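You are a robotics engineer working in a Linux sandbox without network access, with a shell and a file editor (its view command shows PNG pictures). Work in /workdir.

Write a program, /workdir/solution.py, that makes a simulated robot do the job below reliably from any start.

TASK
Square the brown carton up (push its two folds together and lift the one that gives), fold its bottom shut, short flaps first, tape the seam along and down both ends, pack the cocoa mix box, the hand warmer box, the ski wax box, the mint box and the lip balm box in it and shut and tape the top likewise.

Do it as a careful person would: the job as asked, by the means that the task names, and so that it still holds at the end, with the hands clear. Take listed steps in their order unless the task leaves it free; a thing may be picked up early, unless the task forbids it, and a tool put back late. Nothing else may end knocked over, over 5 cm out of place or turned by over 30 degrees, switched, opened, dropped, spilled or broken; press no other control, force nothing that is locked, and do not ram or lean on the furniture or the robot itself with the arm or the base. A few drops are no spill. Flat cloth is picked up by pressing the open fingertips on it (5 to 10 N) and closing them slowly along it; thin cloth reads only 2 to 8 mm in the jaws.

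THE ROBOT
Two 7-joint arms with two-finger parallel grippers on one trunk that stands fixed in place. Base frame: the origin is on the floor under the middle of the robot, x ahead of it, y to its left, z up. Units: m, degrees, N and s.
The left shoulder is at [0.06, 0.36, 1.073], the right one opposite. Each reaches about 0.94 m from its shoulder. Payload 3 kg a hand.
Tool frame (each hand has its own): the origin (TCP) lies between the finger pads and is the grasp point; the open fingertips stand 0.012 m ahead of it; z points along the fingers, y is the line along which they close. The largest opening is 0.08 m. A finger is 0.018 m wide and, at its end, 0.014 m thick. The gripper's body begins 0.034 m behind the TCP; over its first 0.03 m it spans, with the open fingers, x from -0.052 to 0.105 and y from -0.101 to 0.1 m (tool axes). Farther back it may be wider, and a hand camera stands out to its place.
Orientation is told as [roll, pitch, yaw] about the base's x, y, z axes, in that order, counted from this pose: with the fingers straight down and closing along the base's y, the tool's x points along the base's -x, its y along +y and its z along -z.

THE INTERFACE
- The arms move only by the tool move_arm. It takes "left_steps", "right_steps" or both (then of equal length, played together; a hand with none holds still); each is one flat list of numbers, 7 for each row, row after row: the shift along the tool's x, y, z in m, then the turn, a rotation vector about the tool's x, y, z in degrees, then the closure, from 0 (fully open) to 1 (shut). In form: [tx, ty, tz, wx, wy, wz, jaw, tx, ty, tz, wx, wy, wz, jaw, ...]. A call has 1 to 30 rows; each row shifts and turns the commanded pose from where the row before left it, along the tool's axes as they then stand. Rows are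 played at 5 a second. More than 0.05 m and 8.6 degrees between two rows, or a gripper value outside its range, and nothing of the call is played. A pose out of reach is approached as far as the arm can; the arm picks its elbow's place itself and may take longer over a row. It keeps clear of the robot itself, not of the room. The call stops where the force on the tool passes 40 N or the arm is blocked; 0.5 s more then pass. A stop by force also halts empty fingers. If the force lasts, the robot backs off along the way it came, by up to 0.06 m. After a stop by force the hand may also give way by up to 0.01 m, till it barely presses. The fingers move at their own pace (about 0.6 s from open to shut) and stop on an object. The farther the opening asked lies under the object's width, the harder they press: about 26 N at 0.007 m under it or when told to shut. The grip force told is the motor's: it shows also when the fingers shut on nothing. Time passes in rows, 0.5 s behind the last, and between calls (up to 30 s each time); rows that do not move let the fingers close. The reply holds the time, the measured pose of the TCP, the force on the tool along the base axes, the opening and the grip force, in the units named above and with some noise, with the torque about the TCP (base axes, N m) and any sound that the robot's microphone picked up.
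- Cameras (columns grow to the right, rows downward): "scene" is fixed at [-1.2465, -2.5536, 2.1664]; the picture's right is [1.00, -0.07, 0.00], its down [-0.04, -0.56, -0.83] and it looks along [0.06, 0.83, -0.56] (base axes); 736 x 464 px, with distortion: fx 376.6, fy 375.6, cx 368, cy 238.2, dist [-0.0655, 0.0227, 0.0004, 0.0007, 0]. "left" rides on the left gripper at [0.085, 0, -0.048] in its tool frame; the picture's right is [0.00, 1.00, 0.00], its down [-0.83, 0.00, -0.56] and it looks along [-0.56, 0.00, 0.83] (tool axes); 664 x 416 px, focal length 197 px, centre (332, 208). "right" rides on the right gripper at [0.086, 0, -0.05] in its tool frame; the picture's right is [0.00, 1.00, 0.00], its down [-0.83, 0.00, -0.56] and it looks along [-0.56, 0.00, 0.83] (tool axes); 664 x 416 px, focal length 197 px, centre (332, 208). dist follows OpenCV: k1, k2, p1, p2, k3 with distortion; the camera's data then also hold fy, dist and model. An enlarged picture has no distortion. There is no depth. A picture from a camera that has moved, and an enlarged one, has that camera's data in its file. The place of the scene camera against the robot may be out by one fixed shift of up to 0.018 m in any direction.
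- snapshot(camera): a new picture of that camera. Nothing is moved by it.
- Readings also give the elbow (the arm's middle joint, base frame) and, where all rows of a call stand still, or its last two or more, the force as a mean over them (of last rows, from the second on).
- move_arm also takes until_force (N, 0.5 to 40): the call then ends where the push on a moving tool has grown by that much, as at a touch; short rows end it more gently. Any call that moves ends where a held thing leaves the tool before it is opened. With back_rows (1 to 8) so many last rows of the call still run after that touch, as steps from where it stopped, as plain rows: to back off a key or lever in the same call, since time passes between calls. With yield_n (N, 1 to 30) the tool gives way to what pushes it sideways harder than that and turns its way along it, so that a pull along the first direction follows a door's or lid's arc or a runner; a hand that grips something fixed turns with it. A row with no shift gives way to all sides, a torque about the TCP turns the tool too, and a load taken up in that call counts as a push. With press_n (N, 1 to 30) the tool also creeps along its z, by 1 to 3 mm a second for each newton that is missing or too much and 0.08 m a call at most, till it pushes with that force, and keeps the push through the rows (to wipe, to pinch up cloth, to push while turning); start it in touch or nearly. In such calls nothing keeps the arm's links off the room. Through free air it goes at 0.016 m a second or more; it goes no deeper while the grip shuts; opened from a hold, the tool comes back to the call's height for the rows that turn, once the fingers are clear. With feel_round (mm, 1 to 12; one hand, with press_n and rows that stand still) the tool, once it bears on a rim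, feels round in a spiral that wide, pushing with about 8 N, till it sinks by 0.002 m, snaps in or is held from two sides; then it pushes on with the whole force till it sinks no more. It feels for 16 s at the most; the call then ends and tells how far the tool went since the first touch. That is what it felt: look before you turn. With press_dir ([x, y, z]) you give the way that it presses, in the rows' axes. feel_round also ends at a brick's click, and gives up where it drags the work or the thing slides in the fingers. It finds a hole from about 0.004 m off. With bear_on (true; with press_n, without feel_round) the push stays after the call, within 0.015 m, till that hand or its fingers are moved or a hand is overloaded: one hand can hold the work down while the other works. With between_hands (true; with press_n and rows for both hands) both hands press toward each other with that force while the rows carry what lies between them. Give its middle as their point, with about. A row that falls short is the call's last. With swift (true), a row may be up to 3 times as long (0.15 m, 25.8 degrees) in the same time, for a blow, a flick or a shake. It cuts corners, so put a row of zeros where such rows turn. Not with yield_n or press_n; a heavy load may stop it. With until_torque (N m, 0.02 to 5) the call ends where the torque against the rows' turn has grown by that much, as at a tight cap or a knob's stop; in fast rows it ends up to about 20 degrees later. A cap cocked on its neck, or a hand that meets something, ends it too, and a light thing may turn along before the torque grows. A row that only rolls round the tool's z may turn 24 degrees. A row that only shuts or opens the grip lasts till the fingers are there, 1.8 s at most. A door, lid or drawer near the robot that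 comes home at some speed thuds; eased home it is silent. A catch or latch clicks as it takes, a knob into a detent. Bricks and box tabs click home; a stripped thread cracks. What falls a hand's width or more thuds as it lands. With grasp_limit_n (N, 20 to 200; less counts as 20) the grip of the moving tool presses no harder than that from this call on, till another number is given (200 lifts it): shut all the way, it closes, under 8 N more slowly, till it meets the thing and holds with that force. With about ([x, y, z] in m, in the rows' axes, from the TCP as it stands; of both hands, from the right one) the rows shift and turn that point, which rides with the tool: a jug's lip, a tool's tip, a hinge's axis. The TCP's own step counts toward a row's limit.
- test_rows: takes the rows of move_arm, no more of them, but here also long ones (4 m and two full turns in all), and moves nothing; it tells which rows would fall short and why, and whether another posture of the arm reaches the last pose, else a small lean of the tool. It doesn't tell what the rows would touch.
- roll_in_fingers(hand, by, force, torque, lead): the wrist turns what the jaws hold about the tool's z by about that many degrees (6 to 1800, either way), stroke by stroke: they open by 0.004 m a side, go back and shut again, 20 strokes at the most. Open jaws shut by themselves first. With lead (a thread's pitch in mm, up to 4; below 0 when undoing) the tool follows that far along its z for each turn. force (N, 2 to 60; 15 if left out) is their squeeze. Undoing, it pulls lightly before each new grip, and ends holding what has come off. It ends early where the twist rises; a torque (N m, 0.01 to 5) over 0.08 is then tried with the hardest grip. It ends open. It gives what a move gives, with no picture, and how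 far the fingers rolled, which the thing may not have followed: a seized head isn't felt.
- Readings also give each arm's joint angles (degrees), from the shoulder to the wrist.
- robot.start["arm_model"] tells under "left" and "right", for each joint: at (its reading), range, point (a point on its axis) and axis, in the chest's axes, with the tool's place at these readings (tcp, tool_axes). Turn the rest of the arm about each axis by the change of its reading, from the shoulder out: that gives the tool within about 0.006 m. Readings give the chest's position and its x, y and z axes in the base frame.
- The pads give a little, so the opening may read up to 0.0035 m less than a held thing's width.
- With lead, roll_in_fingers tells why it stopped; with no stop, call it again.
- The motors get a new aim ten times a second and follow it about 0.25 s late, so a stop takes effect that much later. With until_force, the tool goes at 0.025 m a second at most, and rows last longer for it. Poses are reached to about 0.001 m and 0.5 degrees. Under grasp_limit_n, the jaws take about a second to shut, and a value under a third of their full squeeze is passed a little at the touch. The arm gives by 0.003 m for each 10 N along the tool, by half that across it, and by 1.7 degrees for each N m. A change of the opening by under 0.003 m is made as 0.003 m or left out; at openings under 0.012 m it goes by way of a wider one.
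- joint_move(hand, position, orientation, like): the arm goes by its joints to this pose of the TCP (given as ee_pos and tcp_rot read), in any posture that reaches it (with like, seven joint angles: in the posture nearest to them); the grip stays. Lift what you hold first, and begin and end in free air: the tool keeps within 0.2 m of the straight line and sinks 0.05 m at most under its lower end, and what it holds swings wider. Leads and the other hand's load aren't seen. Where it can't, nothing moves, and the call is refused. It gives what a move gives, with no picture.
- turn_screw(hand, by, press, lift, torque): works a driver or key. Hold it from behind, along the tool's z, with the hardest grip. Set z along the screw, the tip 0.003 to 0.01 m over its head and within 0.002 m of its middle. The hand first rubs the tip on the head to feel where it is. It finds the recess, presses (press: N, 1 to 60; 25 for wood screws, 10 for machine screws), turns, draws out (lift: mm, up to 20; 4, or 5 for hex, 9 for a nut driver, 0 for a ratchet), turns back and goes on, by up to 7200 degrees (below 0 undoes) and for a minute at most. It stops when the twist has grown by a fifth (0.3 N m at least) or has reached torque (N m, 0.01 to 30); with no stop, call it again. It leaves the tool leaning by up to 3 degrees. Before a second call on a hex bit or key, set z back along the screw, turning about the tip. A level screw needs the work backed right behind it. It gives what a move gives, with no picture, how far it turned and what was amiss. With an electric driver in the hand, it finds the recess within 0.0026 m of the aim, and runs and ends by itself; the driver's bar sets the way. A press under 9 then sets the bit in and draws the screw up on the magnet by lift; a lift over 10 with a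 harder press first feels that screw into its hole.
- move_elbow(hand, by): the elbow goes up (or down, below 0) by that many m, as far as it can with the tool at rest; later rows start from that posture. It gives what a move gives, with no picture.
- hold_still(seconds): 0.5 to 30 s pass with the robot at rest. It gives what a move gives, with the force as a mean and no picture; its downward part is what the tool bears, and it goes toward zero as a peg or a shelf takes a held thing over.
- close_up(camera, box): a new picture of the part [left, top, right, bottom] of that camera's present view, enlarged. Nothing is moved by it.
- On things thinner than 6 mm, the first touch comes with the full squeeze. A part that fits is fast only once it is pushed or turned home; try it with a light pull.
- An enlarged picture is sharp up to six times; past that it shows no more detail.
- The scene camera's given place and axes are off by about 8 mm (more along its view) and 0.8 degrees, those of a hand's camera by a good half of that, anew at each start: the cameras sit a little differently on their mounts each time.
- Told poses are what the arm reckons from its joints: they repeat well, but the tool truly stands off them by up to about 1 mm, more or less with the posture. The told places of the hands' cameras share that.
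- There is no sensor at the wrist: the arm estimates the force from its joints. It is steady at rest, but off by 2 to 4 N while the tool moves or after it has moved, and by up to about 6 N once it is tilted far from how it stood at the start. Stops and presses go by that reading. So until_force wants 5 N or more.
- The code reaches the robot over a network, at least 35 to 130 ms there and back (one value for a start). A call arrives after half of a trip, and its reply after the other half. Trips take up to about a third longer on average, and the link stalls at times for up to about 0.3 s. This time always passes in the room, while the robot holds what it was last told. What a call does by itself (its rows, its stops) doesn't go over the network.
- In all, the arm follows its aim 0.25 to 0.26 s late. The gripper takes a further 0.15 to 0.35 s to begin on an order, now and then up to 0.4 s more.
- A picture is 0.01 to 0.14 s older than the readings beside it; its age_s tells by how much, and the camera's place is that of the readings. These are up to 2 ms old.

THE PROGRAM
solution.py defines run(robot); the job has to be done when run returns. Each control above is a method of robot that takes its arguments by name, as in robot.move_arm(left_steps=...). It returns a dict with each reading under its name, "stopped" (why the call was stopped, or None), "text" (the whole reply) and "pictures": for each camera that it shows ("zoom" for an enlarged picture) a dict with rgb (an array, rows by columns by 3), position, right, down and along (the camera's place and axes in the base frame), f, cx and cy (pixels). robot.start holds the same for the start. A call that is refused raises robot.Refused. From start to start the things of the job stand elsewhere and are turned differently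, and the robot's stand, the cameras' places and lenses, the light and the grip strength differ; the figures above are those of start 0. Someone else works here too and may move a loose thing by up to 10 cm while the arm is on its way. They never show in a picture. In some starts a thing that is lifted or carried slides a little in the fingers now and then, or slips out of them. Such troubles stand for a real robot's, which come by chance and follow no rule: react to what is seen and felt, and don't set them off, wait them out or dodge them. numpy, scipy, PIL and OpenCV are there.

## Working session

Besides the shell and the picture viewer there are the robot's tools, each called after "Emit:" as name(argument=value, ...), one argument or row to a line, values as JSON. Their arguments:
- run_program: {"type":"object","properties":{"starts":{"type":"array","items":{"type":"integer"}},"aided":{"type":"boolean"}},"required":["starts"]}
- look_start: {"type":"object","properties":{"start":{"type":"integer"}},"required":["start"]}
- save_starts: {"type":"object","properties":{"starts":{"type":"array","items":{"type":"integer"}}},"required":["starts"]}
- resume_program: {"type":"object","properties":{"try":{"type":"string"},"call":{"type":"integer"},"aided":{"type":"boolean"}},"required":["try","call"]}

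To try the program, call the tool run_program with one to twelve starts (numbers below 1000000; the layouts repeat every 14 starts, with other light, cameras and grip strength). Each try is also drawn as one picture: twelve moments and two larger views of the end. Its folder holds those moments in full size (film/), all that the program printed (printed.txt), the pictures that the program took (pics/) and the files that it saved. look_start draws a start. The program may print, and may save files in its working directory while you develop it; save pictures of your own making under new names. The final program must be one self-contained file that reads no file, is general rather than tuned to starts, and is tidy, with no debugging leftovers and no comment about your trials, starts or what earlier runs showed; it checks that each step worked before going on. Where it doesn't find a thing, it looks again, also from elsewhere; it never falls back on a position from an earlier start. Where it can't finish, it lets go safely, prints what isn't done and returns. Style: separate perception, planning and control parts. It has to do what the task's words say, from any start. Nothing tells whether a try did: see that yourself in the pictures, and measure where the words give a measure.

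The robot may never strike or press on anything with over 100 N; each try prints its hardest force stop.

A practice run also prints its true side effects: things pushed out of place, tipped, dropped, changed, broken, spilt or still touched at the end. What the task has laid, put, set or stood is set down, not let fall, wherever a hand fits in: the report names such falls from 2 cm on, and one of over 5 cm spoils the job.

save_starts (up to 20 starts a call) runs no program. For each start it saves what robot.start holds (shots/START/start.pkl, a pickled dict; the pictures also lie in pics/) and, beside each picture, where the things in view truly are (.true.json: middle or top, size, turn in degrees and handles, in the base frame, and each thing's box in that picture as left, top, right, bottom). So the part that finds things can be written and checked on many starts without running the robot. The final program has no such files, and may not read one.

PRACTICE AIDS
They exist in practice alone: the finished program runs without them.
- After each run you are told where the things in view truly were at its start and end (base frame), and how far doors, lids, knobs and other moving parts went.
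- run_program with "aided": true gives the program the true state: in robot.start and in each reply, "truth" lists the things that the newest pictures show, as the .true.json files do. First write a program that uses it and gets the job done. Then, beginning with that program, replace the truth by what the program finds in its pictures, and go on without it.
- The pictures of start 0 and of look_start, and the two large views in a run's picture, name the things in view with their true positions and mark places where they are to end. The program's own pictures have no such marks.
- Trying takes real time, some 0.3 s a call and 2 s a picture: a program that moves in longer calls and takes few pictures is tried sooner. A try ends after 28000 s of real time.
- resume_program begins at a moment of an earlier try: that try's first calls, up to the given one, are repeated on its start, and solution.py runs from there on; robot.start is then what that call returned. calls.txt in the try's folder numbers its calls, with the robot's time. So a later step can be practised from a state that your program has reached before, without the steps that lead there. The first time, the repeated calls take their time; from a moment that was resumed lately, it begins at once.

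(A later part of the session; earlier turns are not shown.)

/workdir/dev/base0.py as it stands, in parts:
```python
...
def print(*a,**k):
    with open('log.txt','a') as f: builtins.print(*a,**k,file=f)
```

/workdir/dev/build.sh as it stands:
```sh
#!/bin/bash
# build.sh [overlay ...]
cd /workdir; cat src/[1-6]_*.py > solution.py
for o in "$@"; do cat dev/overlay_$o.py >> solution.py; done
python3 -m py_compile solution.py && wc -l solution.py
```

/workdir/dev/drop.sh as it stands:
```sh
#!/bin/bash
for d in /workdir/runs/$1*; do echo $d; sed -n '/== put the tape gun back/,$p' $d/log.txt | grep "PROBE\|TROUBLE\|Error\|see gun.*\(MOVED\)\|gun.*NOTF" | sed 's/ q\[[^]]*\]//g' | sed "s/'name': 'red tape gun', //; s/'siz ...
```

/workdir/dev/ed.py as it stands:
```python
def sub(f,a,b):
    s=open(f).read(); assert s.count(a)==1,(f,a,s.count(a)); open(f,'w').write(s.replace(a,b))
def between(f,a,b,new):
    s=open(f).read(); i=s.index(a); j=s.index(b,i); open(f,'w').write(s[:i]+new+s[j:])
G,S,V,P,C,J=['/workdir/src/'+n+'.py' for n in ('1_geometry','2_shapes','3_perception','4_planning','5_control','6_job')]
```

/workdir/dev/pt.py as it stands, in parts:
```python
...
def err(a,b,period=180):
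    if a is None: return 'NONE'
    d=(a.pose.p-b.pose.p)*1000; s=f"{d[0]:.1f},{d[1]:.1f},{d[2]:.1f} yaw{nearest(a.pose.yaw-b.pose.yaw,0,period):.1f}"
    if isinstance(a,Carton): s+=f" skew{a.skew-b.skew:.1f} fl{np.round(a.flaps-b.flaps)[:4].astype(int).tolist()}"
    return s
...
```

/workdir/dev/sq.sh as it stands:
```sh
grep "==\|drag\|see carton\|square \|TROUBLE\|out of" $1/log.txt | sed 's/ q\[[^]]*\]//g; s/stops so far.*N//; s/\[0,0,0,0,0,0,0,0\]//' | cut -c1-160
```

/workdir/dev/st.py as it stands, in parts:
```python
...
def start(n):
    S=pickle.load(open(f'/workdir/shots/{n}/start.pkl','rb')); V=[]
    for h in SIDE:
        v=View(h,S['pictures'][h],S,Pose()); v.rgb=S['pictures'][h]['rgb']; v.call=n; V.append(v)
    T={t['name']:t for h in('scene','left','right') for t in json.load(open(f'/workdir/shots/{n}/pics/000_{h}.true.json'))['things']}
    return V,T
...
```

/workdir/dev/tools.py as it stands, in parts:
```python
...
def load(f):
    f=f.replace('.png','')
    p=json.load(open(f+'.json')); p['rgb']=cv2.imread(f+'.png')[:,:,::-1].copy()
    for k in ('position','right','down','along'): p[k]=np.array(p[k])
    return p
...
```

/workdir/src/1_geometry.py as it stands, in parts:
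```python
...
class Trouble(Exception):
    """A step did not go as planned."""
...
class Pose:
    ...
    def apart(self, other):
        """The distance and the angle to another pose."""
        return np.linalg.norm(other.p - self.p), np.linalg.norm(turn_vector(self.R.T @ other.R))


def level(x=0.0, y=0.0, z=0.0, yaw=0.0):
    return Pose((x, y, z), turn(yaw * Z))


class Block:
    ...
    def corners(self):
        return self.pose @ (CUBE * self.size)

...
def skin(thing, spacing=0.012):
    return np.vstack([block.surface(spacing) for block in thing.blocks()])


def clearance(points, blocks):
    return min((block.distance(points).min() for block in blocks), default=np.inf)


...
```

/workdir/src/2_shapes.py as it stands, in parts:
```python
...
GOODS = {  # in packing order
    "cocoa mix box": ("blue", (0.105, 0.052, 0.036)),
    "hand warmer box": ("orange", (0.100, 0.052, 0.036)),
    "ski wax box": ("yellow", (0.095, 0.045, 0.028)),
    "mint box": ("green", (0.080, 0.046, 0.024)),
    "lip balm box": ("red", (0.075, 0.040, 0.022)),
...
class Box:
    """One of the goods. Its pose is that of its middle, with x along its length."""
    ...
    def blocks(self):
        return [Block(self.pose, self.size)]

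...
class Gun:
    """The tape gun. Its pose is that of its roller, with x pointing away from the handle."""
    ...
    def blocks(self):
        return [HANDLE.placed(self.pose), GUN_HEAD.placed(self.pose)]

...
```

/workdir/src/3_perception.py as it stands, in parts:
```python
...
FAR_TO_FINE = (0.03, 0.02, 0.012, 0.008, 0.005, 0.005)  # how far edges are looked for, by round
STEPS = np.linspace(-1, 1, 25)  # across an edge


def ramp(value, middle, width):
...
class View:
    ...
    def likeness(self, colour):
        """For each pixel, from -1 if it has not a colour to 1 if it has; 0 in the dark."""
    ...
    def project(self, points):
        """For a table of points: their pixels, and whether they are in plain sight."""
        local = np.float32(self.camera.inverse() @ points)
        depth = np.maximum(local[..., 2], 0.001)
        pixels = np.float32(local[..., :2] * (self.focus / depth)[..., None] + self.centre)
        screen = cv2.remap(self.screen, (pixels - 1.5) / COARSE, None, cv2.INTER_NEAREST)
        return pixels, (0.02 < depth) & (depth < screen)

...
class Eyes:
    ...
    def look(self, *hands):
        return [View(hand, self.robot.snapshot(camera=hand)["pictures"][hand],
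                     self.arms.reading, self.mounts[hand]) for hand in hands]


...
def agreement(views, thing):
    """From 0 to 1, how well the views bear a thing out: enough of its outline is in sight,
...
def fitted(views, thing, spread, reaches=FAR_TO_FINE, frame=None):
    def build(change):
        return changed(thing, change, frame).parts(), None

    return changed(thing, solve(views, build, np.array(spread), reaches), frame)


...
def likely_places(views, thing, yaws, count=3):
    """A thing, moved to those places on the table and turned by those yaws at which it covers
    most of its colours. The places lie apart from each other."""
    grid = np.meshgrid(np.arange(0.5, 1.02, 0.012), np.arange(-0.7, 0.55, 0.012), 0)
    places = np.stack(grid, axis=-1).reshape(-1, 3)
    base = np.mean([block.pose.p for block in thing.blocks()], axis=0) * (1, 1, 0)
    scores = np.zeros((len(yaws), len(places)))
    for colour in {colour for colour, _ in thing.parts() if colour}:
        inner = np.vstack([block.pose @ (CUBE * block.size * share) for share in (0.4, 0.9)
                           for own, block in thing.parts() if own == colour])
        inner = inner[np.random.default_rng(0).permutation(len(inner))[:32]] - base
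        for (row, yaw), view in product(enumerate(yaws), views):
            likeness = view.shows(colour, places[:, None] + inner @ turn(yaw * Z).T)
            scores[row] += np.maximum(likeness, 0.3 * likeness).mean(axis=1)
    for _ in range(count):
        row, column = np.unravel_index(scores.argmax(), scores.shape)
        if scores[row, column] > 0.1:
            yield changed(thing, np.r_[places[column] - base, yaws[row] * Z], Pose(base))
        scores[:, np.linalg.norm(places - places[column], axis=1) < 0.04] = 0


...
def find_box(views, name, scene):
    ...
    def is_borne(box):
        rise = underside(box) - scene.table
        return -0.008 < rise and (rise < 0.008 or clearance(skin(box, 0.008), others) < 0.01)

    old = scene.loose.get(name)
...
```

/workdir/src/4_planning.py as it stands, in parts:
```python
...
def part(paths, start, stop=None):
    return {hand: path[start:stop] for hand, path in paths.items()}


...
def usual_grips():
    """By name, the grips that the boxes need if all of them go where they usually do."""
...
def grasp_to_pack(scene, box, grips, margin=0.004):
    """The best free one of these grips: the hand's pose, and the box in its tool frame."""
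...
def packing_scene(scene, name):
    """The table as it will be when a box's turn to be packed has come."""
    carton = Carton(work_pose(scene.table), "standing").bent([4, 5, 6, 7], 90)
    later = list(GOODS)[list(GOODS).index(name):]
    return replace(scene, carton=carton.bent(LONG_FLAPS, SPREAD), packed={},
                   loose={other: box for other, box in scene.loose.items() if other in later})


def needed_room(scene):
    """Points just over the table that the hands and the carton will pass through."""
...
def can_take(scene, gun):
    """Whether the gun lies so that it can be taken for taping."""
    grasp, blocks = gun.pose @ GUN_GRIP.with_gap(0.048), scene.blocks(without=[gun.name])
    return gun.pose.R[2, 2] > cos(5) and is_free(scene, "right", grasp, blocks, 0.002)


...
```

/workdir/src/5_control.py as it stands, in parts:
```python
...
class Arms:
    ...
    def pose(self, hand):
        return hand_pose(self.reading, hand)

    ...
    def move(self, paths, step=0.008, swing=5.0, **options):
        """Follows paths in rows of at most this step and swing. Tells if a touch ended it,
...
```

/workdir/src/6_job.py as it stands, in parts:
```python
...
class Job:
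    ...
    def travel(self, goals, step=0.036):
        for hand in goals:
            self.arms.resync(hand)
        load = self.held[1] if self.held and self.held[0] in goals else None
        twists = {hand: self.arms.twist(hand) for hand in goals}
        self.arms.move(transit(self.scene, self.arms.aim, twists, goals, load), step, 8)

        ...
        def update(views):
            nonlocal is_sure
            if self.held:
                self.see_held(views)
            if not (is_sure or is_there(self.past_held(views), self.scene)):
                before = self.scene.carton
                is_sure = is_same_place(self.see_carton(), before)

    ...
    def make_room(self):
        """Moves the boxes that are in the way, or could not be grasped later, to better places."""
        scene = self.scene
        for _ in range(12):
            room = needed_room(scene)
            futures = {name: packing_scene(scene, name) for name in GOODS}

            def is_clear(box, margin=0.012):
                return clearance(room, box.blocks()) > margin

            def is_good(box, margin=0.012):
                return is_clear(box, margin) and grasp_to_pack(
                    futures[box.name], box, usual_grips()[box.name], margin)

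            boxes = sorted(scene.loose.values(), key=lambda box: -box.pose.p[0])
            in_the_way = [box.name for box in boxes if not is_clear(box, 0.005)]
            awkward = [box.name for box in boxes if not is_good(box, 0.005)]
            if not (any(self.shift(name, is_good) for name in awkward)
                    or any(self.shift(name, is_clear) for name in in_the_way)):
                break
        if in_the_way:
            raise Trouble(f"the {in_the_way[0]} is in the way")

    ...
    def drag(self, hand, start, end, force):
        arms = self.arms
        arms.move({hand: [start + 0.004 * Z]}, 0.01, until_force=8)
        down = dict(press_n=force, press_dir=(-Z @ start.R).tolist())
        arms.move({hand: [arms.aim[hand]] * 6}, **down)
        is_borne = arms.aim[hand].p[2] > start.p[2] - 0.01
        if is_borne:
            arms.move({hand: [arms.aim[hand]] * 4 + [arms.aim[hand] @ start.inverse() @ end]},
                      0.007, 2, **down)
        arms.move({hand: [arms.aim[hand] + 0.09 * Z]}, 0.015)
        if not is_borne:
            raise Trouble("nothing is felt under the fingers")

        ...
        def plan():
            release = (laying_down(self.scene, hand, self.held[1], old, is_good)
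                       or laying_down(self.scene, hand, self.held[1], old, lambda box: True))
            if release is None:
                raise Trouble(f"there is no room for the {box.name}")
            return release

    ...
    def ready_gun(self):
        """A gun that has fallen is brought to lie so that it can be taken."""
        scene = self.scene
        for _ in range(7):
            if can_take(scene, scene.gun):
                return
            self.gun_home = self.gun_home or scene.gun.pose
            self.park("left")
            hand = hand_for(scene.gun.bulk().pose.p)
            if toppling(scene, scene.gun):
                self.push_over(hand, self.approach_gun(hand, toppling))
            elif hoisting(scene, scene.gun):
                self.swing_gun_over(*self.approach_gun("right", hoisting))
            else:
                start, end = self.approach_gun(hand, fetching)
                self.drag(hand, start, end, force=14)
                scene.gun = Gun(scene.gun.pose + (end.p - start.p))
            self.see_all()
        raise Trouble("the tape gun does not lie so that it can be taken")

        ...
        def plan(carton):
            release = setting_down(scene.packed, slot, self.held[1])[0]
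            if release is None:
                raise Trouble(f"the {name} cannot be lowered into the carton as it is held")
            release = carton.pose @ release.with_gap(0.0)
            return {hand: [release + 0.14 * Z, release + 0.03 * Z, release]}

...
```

View /workdir/v/c.png

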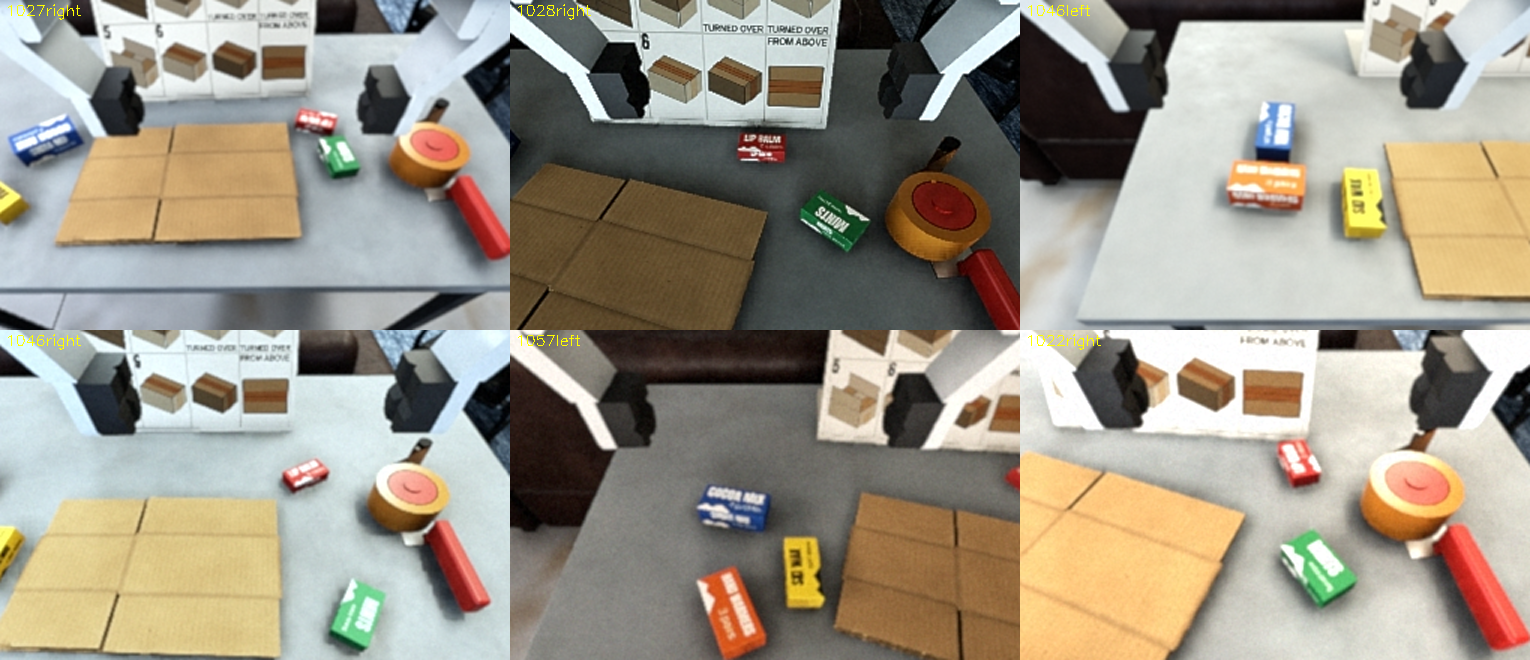

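```bash
cd /workdir/dev; cat > /tmp/l.py <<'E'
import sys; sys.path.insert(0,'/workdir/dev')
from st import *
ims=[]
for n,k in ((1046,'hand warmer box'),(1046,'mint box'),(1046,'cocoa mix box'),(1027,'mint box'),(1028,'lip balm box'),(1057,'cocoa mix box')):
    V,T=start(n); t=Box(k,level(*T[k]['centre'],T[k]['yaw'])); v=V[int(t.pose.p[1]<0)]; f=fitted([v],t,(0.02,0.02,0.006,0,0,5))
    c=v.project(f.pose.p[None,None])[0][0,0].astype(int); sl=np.s_[c[1]-32:c[1]+32,c[0]-36:c[0]+36]
    up=lambda a:cv2.resize(a,None,fx=3.5,fy=3.5,interpolation=cv2.INTER_NEAREST)
    A=up(v.rgb[sl][:,:,::-1].copy()); L=up(np.uint8(np.dstack([v.likeness(GOODS[k][0])[sl]*127+128]*3)))
    for p in v.project(f.blocks()[0].corners()[None])[0][0]:
        for im in (A,L): cv2.circle(im,tuple(((p-c+(36,32)+0.5)*3.5).astype(int).tolist()),2,(255,0,255),-1)
    ims.append(np.vstack([A,L])); print(n,k,err(f,t),round(agreement([v],f),2))
    if len(ims)==1: print([np.round(x[c[1]-14:c[1]+16:2,c[0]-12]*s).astype(int).tolist() for x,s in zip(v.hsv,(1,100,100))])
cv2.imwrite('../v/c.png',np.hstack(ims))
E
python3 /tmp/l.py
```

```text
1046 hand warmer box -3.6,-0.3,-1.1 yaw-1.9 0.39
[[13, 12, 16, 15, 11, 13, 20, 20, 22, 32, 27, 23, 24, 51, 48], [12, 47, 60, 50, 22, 28, 60, 67, 59, 34, 41, 57, 34, 6, 10], [43, 44, 55, 59, 74, 79, 85, 99, 98, 100, 99, 96, 98, 100, 100]]
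1046 mint box -5.2,1.6,2.3 yaw1.6 0.54
1046 cocoa mix box 15.4,-0.4,1.0 yaw0.9 0.69
1027 mint box -5.1,1.9,-1.0 yaw-0.0 0.65
1028 lip balm box 5.5,-4.1,4.1 yaw0.8 0.69
1057 cocoa mix box -4.0,-4.8,-2.2 yaw0.6 0.71
```

View /workdir/v/c.png

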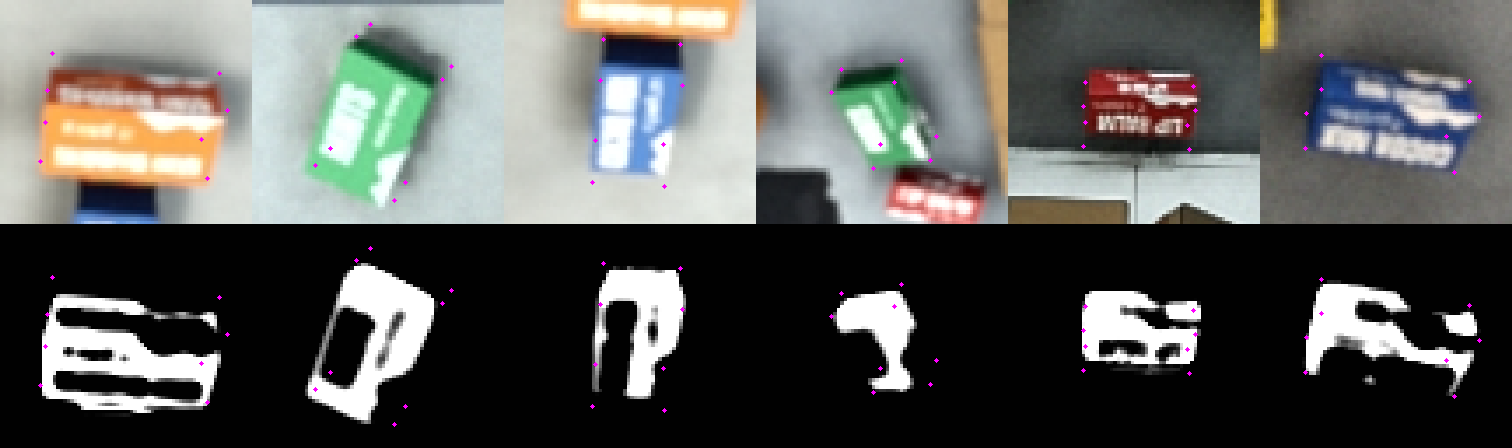

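```bash
cd /workdir; cat > /tmp/e.py <<'E'
import sys; sys.path.insert(0,'/workdir/dev')
from ed import *
between(J,'        paths = plan()\n        for _ in range(5):','    def approach_carton',
'''        def starts_near(aims):
            return all(np.less(aims[hand].apart(path[0]), (0.015, 8)).all()
                       for hand, path in paths.items())

        paths, viewpoints = plan(), []
        for _ in range(5):
            self.travel({hand: path[0] for hand, path in paths.items()})
            if any(map(starts_near, viewpoints)):  # plans that are as good as each other take turns
                return part(paths, 1)
            viewpoints.append(dict(self.arms.aim))
            update(self.eyes.look(*paths))
            paths = plan()
            if starts_near(self.arms.aim):
                self.arms.move(part(paths, 0, 1))
                return part(paths, 1)
        raise Trouble("the work does not stay where it is seen")

''')
E
python3 /tmp/e.py
f() { sed 's/ [bflr][BT]-*[0-9]*//g; s/ stops so far.*40 N stopped/ STOP/; s/ stops so far.*N//; s/ l wall[0-9]*//; s/ *\[68[0-9],[-0-9]*,866\][0-9/]*//' | cut -c1-150; }
grep -n "row 3" runs/078_start32/log.txt | head -1 | cut -d: -f1 | (read n; sed -n "$((n-9)),$((n+1))p" runs/078_start32/log.txt | f); echo;  grep -n "row 3" runs/078_start33/log.txt | head -1 | cut -d: -f1 | (read n; sed -n "$((n-7)),$((n+1))p" runs/078_start33/log.txt | f); echo; grep -n "row 8" runs/078_start34/log.txt | head -1 | cut -d: -f1 | (read n; sed -n "$((n-7)),$((n+1))p" runs/078_start34/log.txt | f); echo; grep -n "not lie where" runs/078_start33/log.txt | head -1 | cut -d: -f1 | (read n; sed -n "$((n-18)),$((n))p" runs/078_start33/log.txt | f)
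```

```text
   see box [470, 471]: cocoa mix box[816,305,758] yaw88.3 tilt0 ag0.98  
   see box [470, 471]: hand warmer box[759,171,758] yaw14.5 tilt0 ag0.98  
   see box [470, 471]: ski wax box[665,261,754] yaw16.3 tilt0 ag0.98  
   see box [470, 471]: mint box[637,-400,752] yaw-20.3 tilt0 ag0.85 OFF[-5,4,0]4 fl0  
   see box [470, 471]: lip balm box[929,527,751] yaw70.2 tilt0 ag0.78 MOVED 0.931 131 OFF[93,950,0]-68 fl0  
  472 t987.0 approach>travel r[758,-375,888]F[0,0,-1]w27 q[-23,41,27,90,-22,54,-79]
   see gun [473]: tape gun[717,-493,777] yaw-137.0 tilt4 ag0.95  
  474 t989.6 approach_gun>approach r[755,-378,889]F[0,1,0]w27 q[-23,41,27,91,-22,53,-79]
  475 t994.9 ready_gun>drag r[755,-379,813]F[-2,0,1]w27 q[-21,48,24,90,-24,47,-78]
  476 t995.8 ready_gun>drag r[755,-379,810]F[-2,0,1]w27 q[-21,48,24,90,-24,47,-78] STOP in row 3 (right hand): the force on the tool passed its limit 
TROUBLE stopped in row 3 (right hand): the force on the tool passed its limit at 40 N (the readings are from after the stop); the commanded pose is no

   see box [431, 432]: None  NOTFOUND mint box
   see box [419, 420]: lip balm box[861,-360,751] yaw-104.7 tilt0 ag0.96  
  433 t921.7 park>travel l[559,280,1080]F[0,-1,-2]w80 q[-1,-8,9,126,2,62,8]
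  434 t928.9 approach>travel r[706,-349,888]F[1,-2,2]w27 q[-23,32,26,105,-18,47,-78]
   see gun [435]: tape gun[714,-473,777] yaw-115.7 tilt4 ag0.92  
  436 t934.6 approach_gun>approach r[708,-351,889]F[-1,-2,1]w27 q[-23,33,26,104,-18,47,-78]
  437 t943.0 ready_gun>drag r[707,-352,813]F[0,-1,3]w27 q[-20,40,22,104,-22,40,-76]
  438 t944.0 ready_gun>drag r[707,-352,810]F[0,-3,2]w27 q[-20,41,22,104,-22,40,-76] STOP in row 3 (right hand): the force on the tool passed its limit
TROUBLE stopped in row 3 (right hand): the force on the tool passed its limit at 40 N (the readings are from after the stop); the commanded pose is no

   see box [11, 12]: cocoa mix box[863,242,760] yaw3.5 tilt0 ag0.96  
   see box [11, 12]: hand warmer box[725,287,760] yaw-174.8 tilt0 ag0.96  
   see box [11, 12]: ski wax box[594,287,756] yaw96.6 tilt0 ag0.88 5s 
   see box [11, 12]: mint box[751,-291,754] yaw48.7 tilt0 ag0.89  
   see box [11, 12]: lip balm box[892,-194,753] yaw85.3 tilt0 ag0.98  
  13 t27.9 feel_table>travel r[579,-279,804]F[0,0,-1]w0 q[10,24,-1,132,1,25,8]  [712,80,742]-106/0
  14 t29.6 survey>feel_table r[579,-279,769]F[0,1,-1]w0 q[9,30,0,130,1,21,8]  [712,80,742]-106/0
  15 t31.8 survey>feel_table r[579,-279,752]F[-1,1,0]w0 q[9,32,0,129,1,19,8]  [712,80,742]-106/0 stopped in row 8 (right hand): the force on the tool 
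  16 t33.1 survey>feel_table r[580,-280,804]F[0,0,0]w0 q[10,24,-1,131,1,24,8]  [712,80,742]-106/0

   see box [552, 553]: mint box[586,-478,752] yaw126.8 tilt0 ag0.97  
   see box [552, 553]: lip balm box[921,510,751] yaw56.1 tilt0 ag0.68 OFF[42,1047,0]45 fl0  
  554 t1203.0 approach>travel r[654,-608,842]F[1,-2,1]w48 q[-64,41,41,113,-36,28,-12]
   see gun [555]: tape gun[840,-607,769] yaw10.3 tilt0 ag0.82  
  556 t1204.0 take_gun>approach r[657,-607,842]F[0,-1,2]w48 q[-64,42,41,112,-36,28,-13]
  557 t1207.4 return_gun>take_gun r[656,-607,767]F[0,-2,1]w30 q[-58,49,33,109,-40,22,-10]
  558 t1209.3 return_gun>take_gun r[669,-605,768]F[-1,-1,3]w30 q[-57,50,33,107,-40,23,-10]
  559 t1212.5 return_gun>take_gun r[669,-605,757]F[0,-2,9]w30 q[-56,52,32,106,-42,23,-9]
  560 t1213.3 return_gun>take_gun r[669,-605,757]F[2,-2,5]w30 q[-56,52,32,106,-42,23,-9]
  561 t1214.5 take_hold>grip r[669,-605,758]F[1,-2,4]w22 q[-56,52,32,106,-42,23,-9]
  562 t1215.6 is_holding>wait
  563 t1217.2 take_gun>take_hold r[669,-604,806]F[0,-2,-2]w22 q[-60,46,37,109,-38,26,-11]
  564 t1218.6 return_gun>travel r[704,-557,809]F[0,-2,-2]w22 q[-50,46,33,106,-39,26,3]
  565 t1220.1 back>return_gun r[703,-557,773]F[0,-1,-1]w22 q[-48,50,30,104,-41,22,4]
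  566 t1222.3 back>return_gun r[703,-558,761]F[-1,-2,7]w22 q[-47,51,28,104,-42,20,4]
  567 t1224.5 let_go>grip r[702,-558,761]F[0,-2,2]w48 q[-47,51,28,104,-42,20,5]
  568 t1226.3 return_gun>let_go r[703,-558,838]F[1,-1,2]w48 q[-51,42,34,108,-36,27,1]
   see gun [569]: tape gun[880,-577,799] yaw5.9 tilt9 ag0.77 MOVED 0.031 9 OFF[-1,1,23]-0 fl0  
TROUBLE the tape gun does not lie where it belongs
```

```bash
cd /workdir; dev/drop.sh 078_start37 130 | tail -9; dev/drop.sh 078_start40 130 | tail -9;  dev/drop.sh 078_start41 130 | tail -9; sed -n '/^def dragging/,/^def toppling/p' src/4_planning.py; sed -n '/^def packing_scene/,/^def /p' src/4_planning.py; cat dev/overlay_exp_gundrop.py | cut -c1-220
```

```text
lies [0.726, -0.369, 0.777], yaw: -6.0, tilt: 7, 
 [306, 307]: [862,-431,771] yaw-5.7 tilt5 ag0.79 MOVED 0.054 18 OFF[1,3,-6]0 fl0 5s 
 [327, 328]: [837,-512,768] yaw10.1 tilt0 ag0.90 MOVED 0.085 17 OFF[0,4,-1]0 fl0  
result True
drop in 11 14
lies [1.015, -0.14, 0.769], yaw: 111.0, tilt: 0, 
 [372, 373]: [1011,13,768] yaw110.6 tilt0 ag0.46 MOVED 0.517 99 6s 
TROUBLE the  cannot be handled where it lies
result False None
drop in 5 14
lies None
 [375, 376]: [1086,-150,777] yaw-76.4 tilt4 ag0.37 MOVED 0.417 178 6s 
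TROUBLE the  cannot be handled where it lies
 [381, 382]: None 6s NOTFOUND 
 [384, 385]: None 6s NOTFOUND 
TROUBLE recover the  is not seen
TROUBLE recover the  is not seen
result False [1.01, -0.025, 0.793], yaw: -78.0, tilt: 126, 
lies None
 [189, 190]: None 7s NOTFOUND 
 [192, 193]: None 7s NOTFOUND 
TROUBLE recover the  is not seen
 [206]: [1150,117,801] yaw-27.9 tilt90 ag0.00 MOVED 0.680 90 OFF[348,497,-45]62 fl0  
TROUBLE the right arm cannot reach a pose
TROUBLE recover the  is not seen
TROUBLE recover the  is not seen
result False [0.751, -0.239, 0.837], yaw: -90.0, tilt: 92, 
def dragging(scene, thing, can_grasp):
    """For a thing that cannot be grasped: the hand's poses on its top before and after the
    shortest shift that takes it well out to where it can be; or None."""
    blocks = scene.blocks(without=[thing.name])
    points, near_end = skin(thing), thing.bulk().corners()[:, 0].min()

    def is_clear(shift):
        """The gun may shove those boxes aside that cannot get to the table's edge by it."""
        way = np.vstack([points + share * shift for share in np.linspace(0, 1, 8)])
        obstacles = [box for box in scene.loose.values() if isinstance(thing, Box)
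                     or box.pose.p[0] + shift[0] < WORK_AREA[0][0] + 0.02]
        return all(clearance(way, other.blocks())
                   > min(clearance(points, other.blocks()) - 0.001, 0.006)
                   for other in (scene.carton, scene.leaflet, *obstacles)
                   if other and other.name != thing.name)

    distances = (0.03, 0.045, 0.06, 0.09, 0.12, 0.15, 0.2, 0.25)
    for distance, heading in product(distances, range(0, 360, 10)):
        shift = distance * turn(heading * Z) @ X
        if (thing.lies_flat() and near_end + shift[0] > WORK_AREA[0][0] and is_clear(shift)
                and all(can_grasp(replace(thing, pose=thing.pose + share * shift))
                        for share in (0.8, 1))):
            pose = fingers_on(scene, thing, shift, blocks)
            if pose:
                return pose, pose + shift
    return None


def packing_scene(scene, name):
    """The table as it will be when a box's turn to be packed has come."""
    carton = Carton(work_pose(scene.table), "standing").bent([4, 5, 6, 7], 90)
    later = list(GOODS)[list(GOODS).index(name):]
    return replace(scene, carton=carton.bent(LONG_FLAPS, SPREAD), packed={},
                   loose={other: box for other, box in scene.loose.items() if other in later})


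def needed_room(scene):
    """Points just over the table that the hands and the carton will pass through."""
    clouds = [Block(work_pose(scene.table), (0.3, 0.2, 0.02)).surface(0.015)]
    if scene.carton.stance == "flat":
        carton = place_to_square(scene.carton)
        clouds += [skin(carton)] * (carton is not scene.carton)
        for paths in squaring(carton)[0]:
            clouds += [hand_points(pose) for path in paths.values() for pose in path]
    points = np.vstack(clouds)
    return points[points[:, 2] < scene.table + 0.06]


# ---- Getting a tape gun back that has slipped out of the fingers ----

def can_take(scene, gun):
    """Whether the gun lies so that it can be taken for taping."""
    grasp, blocks = gun.pose @ GUN_GRIP.with_gap(0.048), scene.blocks(without=[gun.name])
    return gun.pose.R[2, 2] > cos(5) and is_free(scene, "right", grasp, blocks, 0.002)


def fetching(scene, gun):
    """The drag that brings the gun to where it can be handled, or at least nearer to that."""
    def is_handy(dragged):
        return can_take(scene, dragged) or hoisting(scene, dragged)

    def gain(dragged):
        before, after = (each.bulk().pose.p[:2] - GUN_PLACE for each in (gun, dragged))
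        return np.linalg.norm(before) - np.linalg.norm(after)

    return (dragging(scene, gun, is_handy)
            or dragging(scene, gun, lambda dragged: gain(dragged) > 0.1)
            or dragging(scene, gun, lambda dragged: gain(dragged) > 0.03))


def hoisting(scene, gun):
    """The right hand's pose at the end of the handle, and the one above it at which the gun
    hangs from the fingers; or None."""
    end, across = gun.pose @ HANDLE_END, gun.pose.R[:, 1]
    if abs(across[2]) > sin(25):
        return None
    blocks, down = scene.blocks(without=[gun.name]), unit(across * across[2] - Z)
    end[2] = max(end[2], scene.table + 0.019)
    for pitch, side, share in product((0, 20, -20, 40, -40), (1, -1), (0.7, 0.3, 0)):
        fingers = turn(pitch * across) @ down
        axes = np.column_stack([side * np.cross(across, fingers), side * across, fingers])
        pinch = Pose(end, axes, 0.055)
        hanging = pinch + (share * (gun.bulk().pose.p - end) + 0.33 * Z)
        if (in_reach("right", hanging) and is_free(scene, "right", pinch, blocks, 0.004)
                and clearance(pinch @ palm_points(), gun.blocks()) > 0.004):
            return pinch, hanging.with_gap(None)
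    return None


def unhoisting(scene, home, side):
    """The way on which the hanging gun is swung away from the robot and laid on its proper side,
    near its home. It turns stiffly in the fingers, whose y lies along its own or, with side -1,
    against it."""
    blocks, fingers = scene.blocks(without=[Gun.name]), tool(90 - 90 * side)
    places = [level(0.82, home.p[1] + aside, home.p[2], yaw)
              for aside in (0, 0.03, -0.03, 0.06, 0.1, 0.15) for yaw in (0, -10, 10)]
    place = max(places, key=lambda pose: min(clearance(skin(Gun(pose)), blocks), 0.03))
    way = []
    for lean in range(9, 91, 9):  # about the roller's edge, which is drawn along a little
        end = turn((90 - lean) * Y) @ (HANDLE_END + (-ROLLER_RADIUS, 0, GUN_AXIS_HEIGHT))
        edge = (ROLLER_RADIUS + 0.02 * (1 - lean / 90), 0, -GUN_AXIS_HEIGHT)
        way.append(Pose(edge + end, turn(0.5 * (lean - 90) * Y) @ fingers))
    backswing = Pose(way[0].p + (-0.12, 0, 0.055), turn(15 * Y) @ fingers)
    way = [backswing, way[0] + 0.055 * Z, way[0] + 0.01 * Z, *way[1:-1], way[-1] + 0.002 * Z]
    return [place @ pose for pose in way]


def packing_scene(scene, name):
    """The table as it will be when a box's turn to be packed has come."""
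    carton = Carton(work_pose(scene.table), "standing").bent([4, 5, 6, 7], 90)
    later = list(GOODS)[list(GOODS).index(name):]
    return replace(scene, carton=carton.bent(LONG_FLAPS, SPREAD), packed={},
                   loose={other: box for other, box in scene.loose.items() if other in later})


def needed_room(scene):

def exp_drop(s):
    arms,scene=s.arms,s.scene
    rng=np.random.default_rng(int(scene.gun.pose.p[0]*1e6)+SEED)
    for trial,phase in enumerate(PHASES(rng)):
        def get():
            s.ready_gun(); s.centre(); s.park('right')
            if phase in('out','in'): arms.move(s.approach_carton(holding_seam),0.006)
            elif phase=='back': b=holding_beside_seam(scene.carton); s.travel({'left':b['left'][3]+0.05*Z}); arms.move(part(b,3,5),0.008)
            else: s.park('left')
            s.take_gun()
        if not s.attempt('take',get): break
        arms.resync('right'); home=arms.aim['right']
        way=lambda goal: transit(scene,arms.aim,{'right':arms.twist('right')},{'right':goal},s.held[1])['right']
        try:
            if phase!='out': s.travel({'right':s.gun_hand(GUN_READY)})
            if phase=='back': s.guide(from_near_wall()[:1:-1],0.025)
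            P,step={'out':lambda:(way(s.gun_hand(GUN_READY)),0.036),'return':lambda:(way(home),0.036),'in':lambda:([s.gun_hand(k) for k in to_far_wall()[:2]],0.024),'back':lambda:([s.gun_hand(k) for k in from_near_wall()
            P=[a['right'] for a in arms._rows({'right':P},step,8)[1]]; k=int(rng.uniform(0,1)*len(P))
            log('PROBE drop',phase,k,len(P)); k=max(k-2,0)
            arms.move({'right':P[:k]+[p.with_gap(0.07) for p in P[k:k+4]]},0.04,8.3)
        except Trouble as t: log('PROBE stop',t)
        arms.wait(1); s.eyes.look(*SIDE); log('PROBE lies',TT('red tape gun'))
        with suppress(Trouble): s.recover()
        def back():
            try: s.return_gun()
            except Trouble as t: log('TROUBLE',t); raise
        ok=s.attempt('return',back); log('PROBE result',ok,TT('red tape gun'))
        if not ok: break
    raise SystemExit
_st=Job.steps
def _exp_steps(s):
    L=_st(s); i=[w for w,_ in L].index('tip the carton on its end'); return L[:i]+[('exp',lambda:exp_drop(s))]
Job.steps=_exp_steps
TRIES=3; SEED=0
PHASES=lambda rng: [*rng.permutation(['out','return']),*rng.permutation(['back','in'])]
```

```bash
cd /workdir; grep -n "viewpoints" src/6_job.py | head -3; cat > /tmp/e.py <<'E'
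import sys; sys.path.insert(0,'/workdir/dev')
from ed import *
sub(J,'''        arms.move({hand: [start + 0.004 * Z]}, 0.01, until_force=8)
''','''        if not arms.move({hand: [start + 0.008 * Z]}, 0.01, until_force=8):
            arms.move({hand: [start + -0.003 * Z]}, 0.0012, until_force=6)
''')
sub(V,'''    grid = np.meshgrid(np.arange(0.5, 1.02, 0.012), np.arange(-0.7, 0.55, 0.012), 0)
''','''    grid = np.meshgrid(*(np.arange(*span, 0.012) for span in SEARCH_AREA), 0)
''')
sub(V,'''STEPS = np.linspace(-1, 1, 25)  # across an edge
''','''STEPS = np.linspace(-1, 1, 25)  # across an edge
SEARCH_AREA = ((0.5, 1.02), (-0.7, 0.5))  # x and y within which things are looked for
''')
sub(V,'''        return -0.008 < rise and (rise < 0.008 or clearance(skin(box, 0.008), others) < 0.01)
''','''        return (all(low < place < high for place, (low, high) in zip(box.pose.p, SEARCH_AREA))
                and -0.008 < rise and (rise < 0.008 or clearance(skin(box, 0.008), others) < 0.01))
''')
sub(J,'''            room = needed_room(scene)
            futures = {name: packing_scene(scene, name) for name in GOODS}
''','''            room, home = needed_room(scene), self.gun_home and Gun(self.gun_home)
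            futures = {name: packing_scene(scene, name, home or scene.gun) for name in GOODS}
''')
sub(J,'''                return is_clear(box, margin) and grasp_to_pack(
                    futures[box.name], box, usual_grips()[box.name], margin)
''','''                return (is_clear(box, margin)
                        and not (home and clearance(skin(box), home.blocks()) < margin - 0.01)
                        and grasp_to_pack(futures[box.name], box, usual_grips()[box.name], margin))
''')
sub(P,'def packing_scene(scene, name):','def packing_scene(scene, name, gun):')
sub(P,'SPREAD), packed={},','SPREAD), gun=gun, packed={},')
sub(J,'''            if can_take(scene, scene.gun):
                return
''','''            if can_take(scene, scene.gun):
                if self.gun_home:  # boxes may have been shoved into its place
                    self.make_room()
                return
''')
E
python3 /tmp/e.py; grep -n "def clearance" -A14 src/1_geometry.py; grep -n "packing_scene" src/*.py dev/mock.py dev/overlay*.py; python3 - <<'E'
import json,glob
ys=[t['centre'] for f in glob.glob('/workdir/shots/10*/pics/000_left.true.json') for t in json.load(open(f))['things'] if t['name'].endswith('box')]
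print(max(c[1] for c in ys),max(c[0] for c in ys))
E
grep -h "see box.*MOVED 0\.\(0[4-9]\|1[0-2]\)" runs/0[6-7]*/log.txt | grep -v "OFF\[-*[0-9][0-9]" | grep -o "box\[[0-9,-]*\]" | tr -d 'box[]' | sort -t, -k2 -n | tail -3
```

```text
69:        paths, viewpoints = plan(), []
72:            if any(map(starts_near, viewpoints)):  # plans that are as good as each other take turns
74:            viewpoints.append(dict(self.arms.aim))
153:def clearance(points, blocks):
154-    return min((block.distance(points).min() for block in blocks), default=np.inf)
155-
156-
157-def first_hit(eye, rays, blocks):
158-    return np.min([block.hit(eye, rays) for block in blocks], axis=0)
159-
160-
src/4_planning.py:658:def packing_scene(scene, name, gun):
src/6_job.py:232:            futures = {name: packing_scene(scene, name, home or scene.gun) for name in GOODS}
0.368 0.907
769,76,761
848,202,753
867,311,758
```

```bash
cd /workdir; grep -n "def distance" -A5 src/1_geometry.py; dev/build.sh log check && (python3 dev/mock.py | tail -1 & python3 dev/mock.py 10 | tail -1; wait)
```

```text
136:    def distance(self, points):
137-        """From each point to the block; negative inside it."""
138-        beyond = np.abs((points - self.pose.p) @ self.pose.R) - self.size / 2
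139-        return np.linalg.norm(np.maximum(beyond, 0), axis=1) + np.minimum(beyond.max(axis=1), 0)
140-
141-    def hit(self, eye, rays):
2552 solution.py
mock done 10 take:ski {}
mock done 6 drag:rig take:lip take:min {'take_box': 9, 'take_hold': 9}
```

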